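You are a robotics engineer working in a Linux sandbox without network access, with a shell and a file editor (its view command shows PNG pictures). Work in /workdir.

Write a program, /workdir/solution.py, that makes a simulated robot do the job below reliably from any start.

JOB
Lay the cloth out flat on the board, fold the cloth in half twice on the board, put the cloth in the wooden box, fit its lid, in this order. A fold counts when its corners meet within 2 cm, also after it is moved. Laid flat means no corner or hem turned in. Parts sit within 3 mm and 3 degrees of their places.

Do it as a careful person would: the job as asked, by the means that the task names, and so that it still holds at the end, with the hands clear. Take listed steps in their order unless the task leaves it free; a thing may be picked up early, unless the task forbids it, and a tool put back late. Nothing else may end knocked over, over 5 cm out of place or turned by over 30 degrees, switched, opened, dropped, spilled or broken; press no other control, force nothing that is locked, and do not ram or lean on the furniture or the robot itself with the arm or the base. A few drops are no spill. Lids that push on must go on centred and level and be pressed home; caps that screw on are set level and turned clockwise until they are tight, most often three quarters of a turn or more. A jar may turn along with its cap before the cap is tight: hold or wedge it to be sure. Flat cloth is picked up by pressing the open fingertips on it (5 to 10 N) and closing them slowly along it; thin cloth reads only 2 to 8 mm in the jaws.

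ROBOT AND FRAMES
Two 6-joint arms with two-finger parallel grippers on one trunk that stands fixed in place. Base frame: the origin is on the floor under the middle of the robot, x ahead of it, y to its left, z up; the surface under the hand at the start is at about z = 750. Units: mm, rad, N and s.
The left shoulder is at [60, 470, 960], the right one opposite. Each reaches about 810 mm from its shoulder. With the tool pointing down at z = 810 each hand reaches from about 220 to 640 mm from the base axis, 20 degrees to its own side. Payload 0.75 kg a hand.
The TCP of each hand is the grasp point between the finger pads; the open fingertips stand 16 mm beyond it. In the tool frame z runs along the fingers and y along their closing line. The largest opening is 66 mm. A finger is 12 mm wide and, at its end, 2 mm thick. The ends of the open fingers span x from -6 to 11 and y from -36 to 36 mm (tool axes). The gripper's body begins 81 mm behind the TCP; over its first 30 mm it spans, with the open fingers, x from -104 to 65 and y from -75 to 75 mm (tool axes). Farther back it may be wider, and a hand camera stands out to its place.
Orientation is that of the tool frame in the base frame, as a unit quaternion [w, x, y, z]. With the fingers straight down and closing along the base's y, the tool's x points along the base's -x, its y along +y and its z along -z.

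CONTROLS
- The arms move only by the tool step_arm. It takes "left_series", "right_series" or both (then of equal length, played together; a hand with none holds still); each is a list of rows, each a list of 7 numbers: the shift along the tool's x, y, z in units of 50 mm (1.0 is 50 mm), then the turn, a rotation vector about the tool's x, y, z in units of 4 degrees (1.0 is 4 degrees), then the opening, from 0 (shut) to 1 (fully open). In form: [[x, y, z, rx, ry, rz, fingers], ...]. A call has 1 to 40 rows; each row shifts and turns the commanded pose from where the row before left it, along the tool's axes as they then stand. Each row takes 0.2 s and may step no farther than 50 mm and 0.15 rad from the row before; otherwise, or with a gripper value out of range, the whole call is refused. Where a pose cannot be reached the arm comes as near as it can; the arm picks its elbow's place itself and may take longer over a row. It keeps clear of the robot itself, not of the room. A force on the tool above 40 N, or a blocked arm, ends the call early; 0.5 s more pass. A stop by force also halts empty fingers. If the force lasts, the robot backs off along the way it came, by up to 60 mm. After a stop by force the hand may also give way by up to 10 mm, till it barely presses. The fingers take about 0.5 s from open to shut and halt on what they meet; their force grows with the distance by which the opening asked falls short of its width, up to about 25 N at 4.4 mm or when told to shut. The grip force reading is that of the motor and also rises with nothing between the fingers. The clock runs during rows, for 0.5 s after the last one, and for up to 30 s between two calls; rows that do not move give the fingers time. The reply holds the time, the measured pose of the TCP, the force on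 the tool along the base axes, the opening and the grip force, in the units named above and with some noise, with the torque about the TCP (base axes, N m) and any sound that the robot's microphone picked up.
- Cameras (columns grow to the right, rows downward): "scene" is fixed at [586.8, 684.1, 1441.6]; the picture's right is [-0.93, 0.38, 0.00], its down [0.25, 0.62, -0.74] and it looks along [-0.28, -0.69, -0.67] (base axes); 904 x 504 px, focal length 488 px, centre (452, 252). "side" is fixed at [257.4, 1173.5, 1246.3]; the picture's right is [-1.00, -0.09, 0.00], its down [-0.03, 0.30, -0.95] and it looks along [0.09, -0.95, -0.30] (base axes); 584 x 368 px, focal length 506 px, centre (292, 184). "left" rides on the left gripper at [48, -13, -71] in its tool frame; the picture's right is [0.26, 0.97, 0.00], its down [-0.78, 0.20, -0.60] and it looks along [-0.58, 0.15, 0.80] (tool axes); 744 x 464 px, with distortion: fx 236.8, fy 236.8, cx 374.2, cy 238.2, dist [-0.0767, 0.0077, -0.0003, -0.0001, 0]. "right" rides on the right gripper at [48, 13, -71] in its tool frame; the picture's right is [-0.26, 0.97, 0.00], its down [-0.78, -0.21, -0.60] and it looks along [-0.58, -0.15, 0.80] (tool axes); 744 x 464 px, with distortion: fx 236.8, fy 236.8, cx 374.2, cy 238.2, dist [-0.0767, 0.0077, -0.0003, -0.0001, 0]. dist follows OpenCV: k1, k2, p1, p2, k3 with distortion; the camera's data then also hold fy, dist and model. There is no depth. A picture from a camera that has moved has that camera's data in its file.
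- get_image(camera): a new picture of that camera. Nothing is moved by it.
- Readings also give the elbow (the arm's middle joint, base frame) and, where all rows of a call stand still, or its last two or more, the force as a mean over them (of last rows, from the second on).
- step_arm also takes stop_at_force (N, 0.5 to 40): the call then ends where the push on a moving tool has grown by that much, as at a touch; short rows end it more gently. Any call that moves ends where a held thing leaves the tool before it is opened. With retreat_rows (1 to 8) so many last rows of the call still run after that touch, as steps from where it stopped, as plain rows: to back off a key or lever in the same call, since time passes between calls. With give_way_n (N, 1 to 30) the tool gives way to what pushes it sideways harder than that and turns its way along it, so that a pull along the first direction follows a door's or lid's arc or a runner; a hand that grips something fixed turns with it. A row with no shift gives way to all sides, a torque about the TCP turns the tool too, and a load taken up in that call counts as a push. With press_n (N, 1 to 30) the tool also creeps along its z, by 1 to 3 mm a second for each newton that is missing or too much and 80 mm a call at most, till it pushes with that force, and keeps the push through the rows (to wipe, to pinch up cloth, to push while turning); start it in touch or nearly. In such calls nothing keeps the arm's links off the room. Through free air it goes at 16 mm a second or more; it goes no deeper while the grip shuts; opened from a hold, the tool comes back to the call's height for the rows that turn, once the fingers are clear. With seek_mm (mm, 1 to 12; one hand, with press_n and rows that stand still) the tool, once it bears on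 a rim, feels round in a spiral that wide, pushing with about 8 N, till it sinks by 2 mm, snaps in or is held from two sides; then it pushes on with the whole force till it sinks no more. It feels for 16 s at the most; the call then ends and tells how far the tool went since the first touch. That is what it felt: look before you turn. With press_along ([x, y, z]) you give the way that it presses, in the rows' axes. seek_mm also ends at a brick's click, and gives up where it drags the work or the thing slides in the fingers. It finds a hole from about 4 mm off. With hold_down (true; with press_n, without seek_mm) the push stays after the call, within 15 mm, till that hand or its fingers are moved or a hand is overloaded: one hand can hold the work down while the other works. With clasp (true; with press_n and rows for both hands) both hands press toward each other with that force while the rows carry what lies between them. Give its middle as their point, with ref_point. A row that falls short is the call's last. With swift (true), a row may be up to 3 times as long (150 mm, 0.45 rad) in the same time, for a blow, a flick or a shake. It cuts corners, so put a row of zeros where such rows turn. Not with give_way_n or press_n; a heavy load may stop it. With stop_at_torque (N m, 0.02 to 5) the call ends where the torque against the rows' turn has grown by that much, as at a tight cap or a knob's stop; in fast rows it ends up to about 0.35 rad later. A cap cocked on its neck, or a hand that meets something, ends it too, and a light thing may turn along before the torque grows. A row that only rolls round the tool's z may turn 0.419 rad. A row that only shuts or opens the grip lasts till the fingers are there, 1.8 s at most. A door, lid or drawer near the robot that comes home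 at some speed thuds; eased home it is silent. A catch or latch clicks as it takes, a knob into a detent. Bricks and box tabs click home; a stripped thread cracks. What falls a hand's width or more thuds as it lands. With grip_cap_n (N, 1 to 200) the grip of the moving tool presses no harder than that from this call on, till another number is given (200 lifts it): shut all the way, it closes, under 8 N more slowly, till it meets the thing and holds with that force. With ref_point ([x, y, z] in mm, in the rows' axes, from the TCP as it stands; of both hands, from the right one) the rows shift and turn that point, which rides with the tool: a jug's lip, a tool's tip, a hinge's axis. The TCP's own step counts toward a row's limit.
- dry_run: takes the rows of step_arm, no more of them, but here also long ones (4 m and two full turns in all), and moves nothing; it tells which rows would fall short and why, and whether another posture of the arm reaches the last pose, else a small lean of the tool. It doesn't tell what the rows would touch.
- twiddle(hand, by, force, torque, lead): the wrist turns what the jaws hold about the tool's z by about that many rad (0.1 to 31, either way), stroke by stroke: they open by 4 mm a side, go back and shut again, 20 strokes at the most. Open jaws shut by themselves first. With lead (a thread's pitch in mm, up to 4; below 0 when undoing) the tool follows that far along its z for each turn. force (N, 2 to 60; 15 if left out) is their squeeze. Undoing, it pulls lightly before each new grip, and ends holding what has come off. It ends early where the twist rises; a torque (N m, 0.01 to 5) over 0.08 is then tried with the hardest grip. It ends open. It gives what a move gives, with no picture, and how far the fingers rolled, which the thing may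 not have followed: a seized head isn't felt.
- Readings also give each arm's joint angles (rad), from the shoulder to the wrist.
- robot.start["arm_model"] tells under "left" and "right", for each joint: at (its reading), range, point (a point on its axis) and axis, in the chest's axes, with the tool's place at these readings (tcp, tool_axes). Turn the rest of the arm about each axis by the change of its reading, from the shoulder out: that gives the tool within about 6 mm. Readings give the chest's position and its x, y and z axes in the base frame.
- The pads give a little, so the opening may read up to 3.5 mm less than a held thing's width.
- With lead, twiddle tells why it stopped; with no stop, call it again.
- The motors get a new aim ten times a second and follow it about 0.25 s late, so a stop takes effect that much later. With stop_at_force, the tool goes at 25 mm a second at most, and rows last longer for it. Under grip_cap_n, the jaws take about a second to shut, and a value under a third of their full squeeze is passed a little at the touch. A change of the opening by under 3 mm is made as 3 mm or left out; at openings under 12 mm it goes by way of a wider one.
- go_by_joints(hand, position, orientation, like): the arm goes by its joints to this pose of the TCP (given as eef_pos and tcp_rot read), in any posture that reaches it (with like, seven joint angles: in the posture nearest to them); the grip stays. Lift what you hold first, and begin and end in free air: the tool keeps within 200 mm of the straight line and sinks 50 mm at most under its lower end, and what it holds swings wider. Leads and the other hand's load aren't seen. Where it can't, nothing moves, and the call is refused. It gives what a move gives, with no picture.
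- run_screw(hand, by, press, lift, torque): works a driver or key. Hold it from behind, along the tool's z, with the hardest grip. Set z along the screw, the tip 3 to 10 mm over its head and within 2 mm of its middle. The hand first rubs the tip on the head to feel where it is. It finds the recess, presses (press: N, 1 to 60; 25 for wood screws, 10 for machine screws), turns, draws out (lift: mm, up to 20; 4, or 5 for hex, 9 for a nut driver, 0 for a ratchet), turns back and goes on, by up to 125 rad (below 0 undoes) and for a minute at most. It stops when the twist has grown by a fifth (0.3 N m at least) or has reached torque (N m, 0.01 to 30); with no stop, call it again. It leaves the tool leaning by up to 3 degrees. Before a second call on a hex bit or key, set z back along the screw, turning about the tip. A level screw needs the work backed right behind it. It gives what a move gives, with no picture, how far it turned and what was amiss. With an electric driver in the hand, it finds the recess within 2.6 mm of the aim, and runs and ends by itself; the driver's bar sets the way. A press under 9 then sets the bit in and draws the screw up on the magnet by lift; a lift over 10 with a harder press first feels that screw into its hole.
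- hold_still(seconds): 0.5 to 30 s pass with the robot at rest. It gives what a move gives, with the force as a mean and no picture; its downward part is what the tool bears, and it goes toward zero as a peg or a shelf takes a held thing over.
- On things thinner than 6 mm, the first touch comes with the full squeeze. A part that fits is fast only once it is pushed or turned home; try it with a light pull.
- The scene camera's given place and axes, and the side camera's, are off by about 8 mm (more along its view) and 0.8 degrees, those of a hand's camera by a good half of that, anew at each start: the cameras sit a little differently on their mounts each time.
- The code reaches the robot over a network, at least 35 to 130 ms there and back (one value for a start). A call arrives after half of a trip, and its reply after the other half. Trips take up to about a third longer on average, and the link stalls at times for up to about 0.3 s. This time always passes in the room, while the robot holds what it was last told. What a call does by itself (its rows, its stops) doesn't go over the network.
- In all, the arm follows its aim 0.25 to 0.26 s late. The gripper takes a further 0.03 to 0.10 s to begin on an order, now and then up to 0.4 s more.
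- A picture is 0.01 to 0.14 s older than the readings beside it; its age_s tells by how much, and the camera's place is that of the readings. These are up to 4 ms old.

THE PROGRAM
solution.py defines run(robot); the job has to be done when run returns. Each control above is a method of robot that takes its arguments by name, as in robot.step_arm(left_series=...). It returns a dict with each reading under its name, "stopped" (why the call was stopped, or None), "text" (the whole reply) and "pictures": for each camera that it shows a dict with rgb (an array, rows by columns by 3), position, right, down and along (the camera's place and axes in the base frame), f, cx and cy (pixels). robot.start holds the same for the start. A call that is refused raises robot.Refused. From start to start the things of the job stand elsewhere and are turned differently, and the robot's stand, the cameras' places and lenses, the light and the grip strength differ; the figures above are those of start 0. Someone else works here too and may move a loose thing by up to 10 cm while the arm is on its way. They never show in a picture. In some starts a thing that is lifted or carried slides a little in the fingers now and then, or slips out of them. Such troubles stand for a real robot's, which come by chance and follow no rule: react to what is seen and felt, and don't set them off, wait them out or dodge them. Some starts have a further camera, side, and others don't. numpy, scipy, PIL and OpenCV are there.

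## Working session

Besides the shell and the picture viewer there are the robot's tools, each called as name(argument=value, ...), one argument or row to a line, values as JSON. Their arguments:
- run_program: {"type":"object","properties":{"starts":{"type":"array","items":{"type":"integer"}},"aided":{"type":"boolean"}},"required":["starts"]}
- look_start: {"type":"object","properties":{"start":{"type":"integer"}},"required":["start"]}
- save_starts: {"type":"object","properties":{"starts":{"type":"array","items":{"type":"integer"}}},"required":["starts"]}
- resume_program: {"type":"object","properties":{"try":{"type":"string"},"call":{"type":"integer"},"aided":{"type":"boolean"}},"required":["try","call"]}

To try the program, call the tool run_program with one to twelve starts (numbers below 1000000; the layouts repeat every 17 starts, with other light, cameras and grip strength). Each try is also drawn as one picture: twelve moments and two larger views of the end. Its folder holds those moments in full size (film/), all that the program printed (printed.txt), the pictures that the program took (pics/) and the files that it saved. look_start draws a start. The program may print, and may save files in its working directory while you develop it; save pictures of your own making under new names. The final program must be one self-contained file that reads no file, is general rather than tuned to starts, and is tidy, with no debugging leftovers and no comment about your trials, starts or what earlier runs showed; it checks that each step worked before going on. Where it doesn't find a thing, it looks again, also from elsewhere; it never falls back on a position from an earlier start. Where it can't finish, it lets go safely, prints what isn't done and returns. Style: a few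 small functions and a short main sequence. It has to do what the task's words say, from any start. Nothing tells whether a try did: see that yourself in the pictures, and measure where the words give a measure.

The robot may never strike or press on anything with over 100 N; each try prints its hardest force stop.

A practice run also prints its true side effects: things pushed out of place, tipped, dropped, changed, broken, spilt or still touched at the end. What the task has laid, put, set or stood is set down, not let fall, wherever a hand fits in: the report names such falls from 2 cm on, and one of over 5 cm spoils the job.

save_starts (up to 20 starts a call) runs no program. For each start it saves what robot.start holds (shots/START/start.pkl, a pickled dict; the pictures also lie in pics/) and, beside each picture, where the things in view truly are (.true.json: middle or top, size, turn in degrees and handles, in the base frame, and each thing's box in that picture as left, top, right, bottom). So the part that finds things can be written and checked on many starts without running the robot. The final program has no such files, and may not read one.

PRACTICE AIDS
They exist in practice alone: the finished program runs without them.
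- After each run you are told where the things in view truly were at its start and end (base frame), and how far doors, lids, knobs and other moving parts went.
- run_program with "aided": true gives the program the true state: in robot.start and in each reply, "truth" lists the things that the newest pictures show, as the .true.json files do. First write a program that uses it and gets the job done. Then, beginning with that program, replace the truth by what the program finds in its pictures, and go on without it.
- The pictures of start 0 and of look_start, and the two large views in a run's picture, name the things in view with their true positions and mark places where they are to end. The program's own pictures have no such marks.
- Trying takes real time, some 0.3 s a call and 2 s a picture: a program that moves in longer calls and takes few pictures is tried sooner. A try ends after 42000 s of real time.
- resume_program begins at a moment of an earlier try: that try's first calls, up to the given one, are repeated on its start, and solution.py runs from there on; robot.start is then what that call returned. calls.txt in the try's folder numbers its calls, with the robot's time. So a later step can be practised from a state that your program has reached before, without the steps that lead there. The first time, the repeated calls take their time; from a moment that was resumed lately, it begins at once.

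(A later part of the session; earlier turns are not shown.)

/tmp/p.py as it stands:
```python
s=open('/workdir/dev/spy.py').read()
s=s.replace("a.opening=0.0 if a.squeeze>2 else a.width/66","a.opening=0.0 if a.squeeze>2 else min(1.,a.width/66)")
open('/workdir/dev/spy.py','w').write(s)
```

```bash
cd /workdir && ls && wc -l src/*.py
```

```text
__pycache__
dev
geo.py
kz
last
lg
mk.py
mk.sh
mont.py
pc
pf
pics
pp
pq
pr
ps
pt
pw
py
pz
runs
shots
solution.py
src
start0
sub.py
tmp
   87 src/a_head.py
  130 src/b_arm.py
  131 src/c_view.py
  151 src/d_rig.py
  136 src/e_sight.py
  437 src/f_cloth.py
  196 src/g_fold.py
  142 src/h_box.py
   46 src/i_main.py
 1456 total
```

```bash
cd /workdir && cat mk.py && cat dev/p.py && cat dev/e20.py && cat py && cat pt
```

```text
#!/usr/bin/env python3
"""mk.py exp.py [try/call ...]: src/*.py + spy + exp -> solution.py (states of the calibration taken from those tries)"""
import sys,glob,pickle,py_compile,os,re
os.chdir('/workdir')
def views(d):
    f=open(f'/workdir/runs/{d}/views.pkl','rb')
    while True:
        try: yield pickle.load(f)
        except EOFError: return
if __name__=='__main__':
    S=[]
    for a in sys.argv[2:]:
        d,c=a.split('/'); v=next(views(d)); T=[float(m[2]) for m in re.finditer(r'^(\d+) .* t=([\d.]+)',open(f'runs/{d}/log.txt').read(),re.M) if int(m[1])<=int(c)]
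        S.append((v['T']['board']['top'],T[-1] if T else 0,int(c),v['state']))
    open('solution.py','w').write(''.join(open(f).read() for f in sorted(glob.glob('src/*.py')))+f'\nSTATES={S!r}\n'+open('dev/spy.py').read()+''.join(open(f).read() for f in sys.argv[1].split('+')))
    py_compile.compile('solution.py',doraise=True); os.system('date')
P={'rounds':18,'tries':1,'until':650,'gap':.045,'path':((80,46,14),(120,46,20),(155,46,25)),'depth':27,'d':98,'deep':26,'ymin':-40,'broad':.235,'xp':410}
def run(robot):
    spy=Spy(robot); rig=attach(spy,Rig(spy))
    try: main(rig)
    except Exception: import traceback; spy.say(traceback.format_exc()[-700:])
    print(' '*3000)
#!/bin/bash
cd /workdir; ./pz "$@" | sed -E 's/!the_fingers_did_not_catch_the_cloth/!nc/g; s/ !going_on_from_the_pose_as_read:_it_found//g; s/\| Traceback most recent call last: //; s/!<run_path>.Trouble:_the_cloth_could_not_//; s/!a_hand_lost_its_hold/!lost/g; s/\| (held [-0-9]+ [-0-9]+) \[[^]]*\]/\1/g; s/\| lower/lo/g'  | cut -c1-1100
#!/bin/bash
# pt: printed + picture list of the newest try
d=$(ls -d runs/${1:-*}* | tail -1); grep -v '^ *$' $d/printed.txt | sed -e 's/array//g' -e 's/ real=[0-9]*//' -e 's/ t=[0-9.]*//' -e 's/\.\([],]\)/\1/g' -e 's/[()]//g' -e 's/, */,/g' -e 's/  */ /g'| grep -E "${2:-.}" | cut -c1-220; grep ' pic ' $d/log.txt | awk '{printf "%s%s ",substr($3,1,1),$1}'; date
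```

```bash
cd /workdir && cat src/a_head.py src/b_arm.py src/d_rig.py
```

```text
"""Spread a cloth on the board, fold it twice, put it in the wooden box and fit the lid.

Lengths are in mm and angles in rad, in the base frame. A hand's pose is the point between
its fingertips and the tool's rotation matrix.
"""
from collections import namedtuple
from contextlib import contextmanager, suppress
from itertools import combinations, permutations, product, zip_longest

import cv2
import numpy as np
from scipy import ndimage
from scipy.optimize import least_squares
from scipy.spatial.transform import Rotation
from scipy.special import expit

BOARD, BOARD_HEIGHT = 420.0, 6.0
CLOTH, NEARLY_OPEN = 315.0, .78
BOX, BOX_HEIGHT, BOX_DEPTH = 216.0, 45.0, 39.0
LID_HEIGHT, LID_PLATE, KNOB = 14.0, 7.0, 28.0
UPPER_ARM, FOREARM, HAND, FINGER = np.array([59.55, 0.0, 300.0]), 300.0, 215.7, 16.0
X, Y, UP = np.eye(3)
DEG, QUARTER = np.pi / 180, np.pi / 2

Square = namedtuple("Square", "centre yaw")
Corner = namedtuple("Corner", "place inward merit broad", defaults=(True,))
Step = namedtuple("Step", "tip rot opening", defaults=(None, None, None))


class Trouble(Exception):
    """A step could not be done as planned."""


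# ---------------------------------------------------------------- geometry

def turn(vector):
    return cv2.Rodrigues(np.asarray(vector, float))[0]


def turn_between(first, second):
    return Rotation.from_matrix(first.T @ second).as_rotvec()


def length(vectors):
    return np.linalg.norm(vectors, axis=-1)


def mix(first, second, share):
    return first + (second - first) * share


def heading(angle):
    return np.array([np.cos(angle), np.sin(angle), 0.0])


def bearing(vector):
    return np.arctan2(vector[1], vector[0])


def wrap(angle, period=2 * np.pi):
    return (angle + period / 2) % period - period / 2


def place_on(square, ahead, left, up=0.0):
    """A point given from the middle of a square, along its sides."""
    return square.centre + turn(UP * square.yaw) @ np.array([ahead, left, up], float)


def within(square, points):
    """Points as seen from the middle of a square: ahead, left and up."""
    return (points - square.centre) @ turn(UP * square.yaw)


def off_centre(square, points):
    """How far points lie from the middle of a square, along whichever of its sides that is farther."""
    return abs(within(square, points))[..., :2].max(-1)


def shifted(steps, shift):
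    return {arm: Step(step.tip + shift, step.rot) for arm, step in steps.items()}


def pointing(yaw, lean=0.0):
    """Fingers down with the camera facing yaw, and the fingertips leant that way."""
    return turn(UP * yaw) @ turn(-Y * lean) @ np.diag([-1.0, 1.0, -1.0])


# ---------------------------------------------------------------- arms

class Arm:
    """Kinematics of one arm, with the errors of its joints, its foot and its camera."""

    SPREAD = np.r_[np.array([1, .5, .5, 3, 3, 4]) * DEG, 6, 4, 3, 6, 6, 6, [.5 * DEG] * 3, .01, 2, 2]
    BODY = np.array([(x, y * side, z) for side in (1, -1) for x, y, z in (
        (0, 40, 0), (0, 68, -80), (-30, 76, -97), (30, 76, -97), (-104, 25, -100), (68, 25, -90))])

    def __init__(self, name, reading):
        self.name, self.side = name, 1 if name == "left" else -1
        self.shoulder = np.array([60.0, 470.0 * self.side, 960.0])
        self.error = np.zeros(len(self.SPREAD))
        self.read(reading)
        self.aim, self.opening = None, 1.0
        self.goal = Step(*self.pose())
        picture = reading["pictures"][name]
        self.mount = (self.goal.rot.T @ (picture["position"] - self.goal.tip),
                      self.goal.rot.T @ camera_axes(picture))

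    def read(self, reading):
        self.joints = np.delete(reading[self.name + "_joint angles"], 2)
        self.joints[[0, 3, 5]] *= -self.side
        self.planned = self.joints
        self.width = reading[self.name + "_width"]
        self.squeeze = reading[self.name + "_grasp_force"]

    @property
    def holding(self):
        return self.opening == 0 and self.width > .7

    def forward(self, q):
        upper = turn(UP * q[0]) @ turn(Y * q[1])
        fore = upper @ turn(Y * (q[2] - QUARTER))
        rot = fore @ turn(X * q[3]) @ turn(Y * q[4]) @ turn(X * q[5]) @ turn(Y * QUARTER)
        return self.shoulder + upper @ UPPER_ARM + fore[:, 0] * FOREARM + rot[:, 2] * HAND, rot

    def pose(self, joints=None):
        """The true pose at these joint readings."""
        tip, rot = self.forward((self.joints if joints is None else joints) + self.error[:6])
        return tip + self.error[6:9], rot

    def solve(self, tip, rot):
        """The joint readings at a true pose; NaN where it is too far."""
        wrist = tip - self.error[6:9] - rot[:, 2] * HAND - self.shoulder
        out, far, upper = length(wrist[:2]), length(wrist), length(UPPER_ARM)
        if far > upper + FOREARM:
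            return np.full(6, np.nan)
        lean = np.arctan2(out, wrist[2])
        lean -= np.arccos((upper ** 2 + far ** 2 - FOREARM ** 2) / (2 * upper * far))
        dip = np.arctan2(upper * np.cos(lean) - wrist[2], out - upper * np.sin(lean))
        lean -= np.arctan2(UPPER_ARM[0], UPPER_ARM[2])
        m = (turn(UP * bearing(wrist)) @ turn(Y * dip)).T @ rot @ turn(-Y * QUARTER)
        return np.array([bearing(wrist), lean, dip - lean + QUARTER, np.arctan2(m[1, 0], -m[2, 0]),
                         np.arccos(m[0, 0]), np.arctan2(m[0, 1], m[0, 2])]) - self.error[:6]

    def reaches(self, tip, rot):
        """Whether the joints allow a pose and the hand keeps off the robot's base plate."""
        q = self.solve(tip, rot)
        body = tip + self.BODY @ rot.T
        over_plate = (body[:, 0] < 178) & (abs(body[:, 1]) < 660) & (body[:, 2] < 852)
        return bool(-.65 < q[1] < 1.19 and .55 < q[2] < 2.9 and abs(q[3]) < 2.9 and .25 < q[4] < 2.12
                    and abs(q[5]) < 2.95 and not over_plate.any())

    def step_to(self, tip, rot, opening=None, back=0.0):
        """A step to this pose, or back from it along the fingers, which lean as far as the arm's reach asks."""
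        axis = heading(bearing(tip - self.shoulder) - QUARTER)
        for angle in sorted(np.arange(-30, 76, 3) * DEG, key=abs):
            leant = turn(axis * angle) @ rot
            if self.reaches(tip - leant[:, 2] * back, leant):
                return Step(tip - leant[:, 2] * back, leant, opening)
        raise Trouble(f"the {self.name} hand does not reach {np.round(tip)}")

    def level_step(self, tip, yaw, opening, slack=0, least=0):
        """A step to tip with both fingertips level, facing within slack degrees of yaw; or None."""
        leans = range(least or -36, 46, 3)
        for lean, off in sorted(product(leans, range(-slack, slack + 1, 10)),
                                key=lambda choice: abs(choice[0] - 5) + abs(choice[1])):
            rot = pointing(yaw + off * DEG, lean * DEG)
            if all(self.reaches(tip + UP * up, rot) for up in (-8, 60)):
                return Step(tip, rot, opening)
        return None

    @staticmethod
    def lag(joints, motion):
        """How far friction and weight keep the joints behind their aim in a motion."""
        forward = np.array([.15, -.1 - .5 * joints[1], .13, .2, .13, .2])
        backward = -np.array([.15, 1.34 + 1.3 * joints[1], .9, .2, .35, .2])
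        return mix(backward, forward, np.clip(.5 + motion / (.3 * DEG), 0, 1)) * DEG

    def rows(self, aims):
        """The rows of step_arm that lead through these joint angles."""
        poses = [self.forward(aim) for aim in aims]
        return np.array([[*(b - a - (b_rot - a_rot)[:, 2] * FINGER) @ a_rot / 50,
                          *turn_between(a_rot, b_rot) / (4 * DEG), self.opening]
                         for (a, a_rot), (b, b_rot) in zip(poses, poses[1:])])

    def rows_needed(self, step, speed):
        if step.tip is None:
            return 1
        rows = self.rows(np.linspace(self.planned, self.solve(step.tip, step.rot), 7))
        return int(6 * max(length(rows[:, :3]).max() * 250 / speed, length(rows[:, 3:6]).max() / 1.9) + 1.6)

    def rows_to(self, step, count):
        """Make a step the new goal. Gives its rows, which take up the lag as early as they can."""
        opening, aims = self.opening, [self.aim] * (count + 1)
        self.opening = opening if step.opening is None else step.opening
        if step.tip is not None:
            start, self.planned, self.goal = self.planned, self.solve(step.tip, step.rot), step
            lags = self.aim - start, self.lag(self.planned, self.planned - start)
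            for ramp in range(1, count + 1):
                aims = np.linspace(start, self.planned, count + 1)
                aims += mix(*lags, np.minimum(np.arange(count + 1) / ramp, 1)[:, None])
                if (length(self.rows(aims)[:, :6].reshape(-1, 2, 3)) < (1, 2.14)).all():
                    break
        self.aim, rows = aims[-1], self.rows(aims)
        rows[:, 6] = np.linspace(opening, self.opening, count + 1)[1:]
        return rows.tolist()

    def view(self, picture, joints=None):
        """A picture of this hand's camera, placed where the camera truly is."""
        tip, rot = self.pose(joints)
        place, axes = self.mount
        place = place + self.error[9:12]
        edges = [np.cross(Y, 12 * X - place)]
        edges += [np.cross([24, 0, 60], [8, 29 * side, 0] - place) * side for side in (1, -1)]
        return View(picture, tip + rot @ place, rot @ turn(self.error[12:15]) @ axes, self.error[15:],
                    rot @ np.transpose(edges))


# ---------------------------------------------------------------- moving

class Rig:
    """The robot: moves both arms together and takes pictures."""

    def __init__(self, robot):
        self.robot = robot
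        self.arms = self.left, self.right = [Arm(name, robot.start) for name in ("left", "right")]
        self.scene_error, self.board = np.zeros(6), None

    def picture(self, camera):
        return developed(self.robot.get_image(camera=camera)["pictures"][camera])

    def scene(self, picture=None):
        picture = picture or self.picture("scene")
        return View(picture, picture["position"] + self.scene_error[:3],
                    turn(self.scene_error[3:]) @ camera_axes(picture))

    def look(self, arm):
        return arm.view(self.picture(arm.name))

    def read(self, reading):
        for arm in (self.left, self.right):
            arm.read(reading)
        return reading["stopped"] or ("a hand fell short" if "out of reach" in reading["text"] else None)

    def anchor(self, arm):
        """Rows count from the commanded pose: make that the pose at which the hand stands."""
        arm.aim = arm.joints + arm.lag(arm.joints, 0)
        tip, rot = arm.forward(arm.aim)
        like = np.insert(arm.aim * np.where([1, 0, 0, 1, 0, 1], -arm.side, 1), 2, 0)
        try:
            self.read(self.robot.go_by_joints(
                hand=arm.name, position=(tip - rot[:, 2] * FINGER).tolist(), like=like.tolist(),
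                orientation=np.roll(Rotation.from_matrix(rot).as_quat(), 1).tolist()))
        except self.robot.Refused as refusal:
            print("going on from the pose as read:", refusal)

    def move(self, paths, speed=220.0, tries=3, **options):
        """Take each hand along its steps, all in time with each other."""
        loaded = [arm for arm in paths if arm.holding and all(not step.opening for step in paths[arm])]
        for arm, steps in paths.items():
            if any(step.tip is not None and np.isnan(arm.solve(*step[:2])).any() for step in steps):
                raise Trouble(f"the way is out of the {arm.name} hand's reach")
            if arm.aim is None:
                self.anchor(arm)
        rows = {arm: [] for arm in paths}
        for steps in zip_longest(*paths.values(), fillvalue=Step()):
            count = max(arm.rows_needed(step, speed) for arm, step in zip(paths, steps))
            for arm, step in zip(paths, steps):
                rows[arm] += arm.rows_to(step, count)
        for first in range(0, len(rows[arm]), 40):
            series = {arm.name + "_series": rows[arm][first:first + 40] for arm in paths}
            stopped = self.read(self.robot.step_arm(**series, **options))
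            if stopped:
                break
        if stopped or "press_n" in options:
            for arm in paths:
                arm.aim, arm.goal = None, Step(*arm.pose())
        if not all(arm.holding for arm in loaded):
            raise Trouble("a hand lost its hold")
        if stopped:
            # The stop for a lost load also comes when only a loose layer of cloth leaves the fingers.
            if tries == 1 or not ("left the tool" in stopped or "fell short" in stopped):
                raise Trouble(stopped)
            passed = np.argmin([length(step.tip - arm.goal.tip) for step in paths[arm] if step.tip is not None] or 0)
            self.move({arm: steps[passed:] for arm, steps in paths.items()}, speed, tries - 1)

    def carry(self, *targets, speed=200.0, **options):
        """Take the hands through these targets as if a bar joined them."""
        arms = list(targets[0])
        paths = {arm: [] for arm in arms}
        for start, end in zip([{arm: arm.goal for arm in arms}, *targets], targets):
            tips = np.array([[target[arm].tip for arm in arms] for target in (start, end)])
            middles = tips.mean(1)
            spokes = tips - middles[:, None]
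            swing = wrap(bearing(spokes[1, 0]) - bearing(spokes[0, 0]))
            turns = {arm: turn_between(start[arm].rot, end[arm].rot) for arm in arms}
            count = max(*length(tips[1] - tips[0]) / 60, *length(list(turns.values())) / .35)
            for share in np.linspace(0, 1, int(count) + 2)[1:]:
                for arm, first, last in zip(arms, *spokes):
                    spoke = turn(UP * swing * share) @ mix(first, turn(-UP * swing) @ last, share)
                    rot = start[arm].rot @ turn(turns[arm] * share)
                    paths[arm].append(arm.step_to(mix(*middles, share) + spoke, rot))
        self.move(paths, speed, **options)

    def press(self, holds, force, openings, slides=None, **options):
        """Press down while the fingers go through these openings. Till they are shut, each row slides the hand."""
        series = {arm.name + "_series": [
            [*(slides[arm] @ hold.rot / 50 if slides and opening else (0, 0, 0)), 0, 0, 0,
             min(opening, hold.opening or 1)] for opening in openings] for arm, hold in holds.items()}
        along = -np.mean([arm.pose()[1][2] for arm in holds], 0)
        stopped = self.read(self.robot.step_arm(**series, press_n=force, press_along=along.tolist(), **options))
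        for arm, rows in zip(holds, series.values()):
            arm.aim, arm.goal, arm.opening = None, Step(*arm.pose()), rows[-1][6]
        return stopped

    def rise(self, arm):
        """A step straight up, clear of what stands on the table."""
        return arm.step_to(arm.goal.tip + UP * max(self.board.centre[2] + 120 - arm.goal.tip[2], 0), arm.goal.rot)

    def park(self, arms):
        """Take these hands out of the way, each to its own side."""
        if arms:
            self.move({arm: [self.rise(arm), arm.step_to(arm.shoulder + [300, 60 * arm.side, 70], pointing(0))]
                       for arm in arms})

    def grip(self, arms, opening):
        self.move({arm: [Step(opening=opening)] for arm in arms})


def calibrate(rig):
    """Find the board, and fit the errors of the arms and cameras to its edges seen from many sides."""
    scene = rig.picture("scene")
    score, rough = find_square(rig.scene(scene), np.array([400.0, -150.0, 746.0]), 850, BOARD)
    if score < .7:
        raise Trouble("the board is not in view")
    rough = Square(rough.centre, wrap(rough.yaw + 20 * DEG, QUARTER) - 20 * DEG)
    rig.arms = [arm for arm in rig.arms if length(rough.centre - arm.shoulder) < 900]
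    shots = []
    for ahead, out, up, yaw, lean in ((-60, 230, 260, 30, -10), (-90, 190, 150, -10, -5), (0, 330, 230, 85, 5),
                                      (90, 270, 190, 130, 5), (40, 200, 290, 80, -5)):
        rig.move({arm: [arm.step_to(place_on(rough, ahead, out * arm.side, up),
                                    pointing(rough.yaw - yaw * DEG * arm.side, lean * DEG), 1.0), Step(), Step()]
                  for arm in rig.arms})
        shots += [(arm, rig.picture(arm.name), arm.joints) for arm in rig.arms]

    def finger_ends(arm):
        picture, joints = next(shot[1:] for shot in shots if shot[0] is arm)
        tip, rot = arm.pose(joints)
        return arm.view(picture, joints).pixels(tip + np.array([[8, -33.4, 0], [8, 33.4, 0]]) @ rot.T)

    def finger_misses():
        return 2 * np.ravel([finger_ends(arm) - seen for arm, seen in ends.items() if seen is not None])

    def model(x):
        rig.board = Square(rough.centre + x[:3] * 25, rough.yaw + x[3] * 3 * DEG)
        rig.scene_error = x[4:10] * np.repeat([10, .8 * DEG], 3)
        for arm, error in zip(rig.arms, x[10:].reshape(len(rig.arms), -1)):
            arm.error = error * Arm.SPREAD
        views = [rig.scene(scene)] + [arm.view(picture, joints) for arm, picture, joints in shots]
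        return [(view, *slab_outline(rig.board, BOARD, BOARD_HEIGHT, view.place)) for view in views]

    ends = {arm: fingertip_pixels([arm.view(*shot[1:]) for shot in shots if shot[0] is arm], finger_ends(arm))
            for arm in rig.arms}
    x, agreeing = fit_outlines(model, 10 + len(Arm.SPREAD) * len(rig.arms), (45, 25, 10, 4), finger_misses)
    model(x)
    if agreeing < 25 * len(shots):
        raise Trouble("the cameras do not agree on the board")
```

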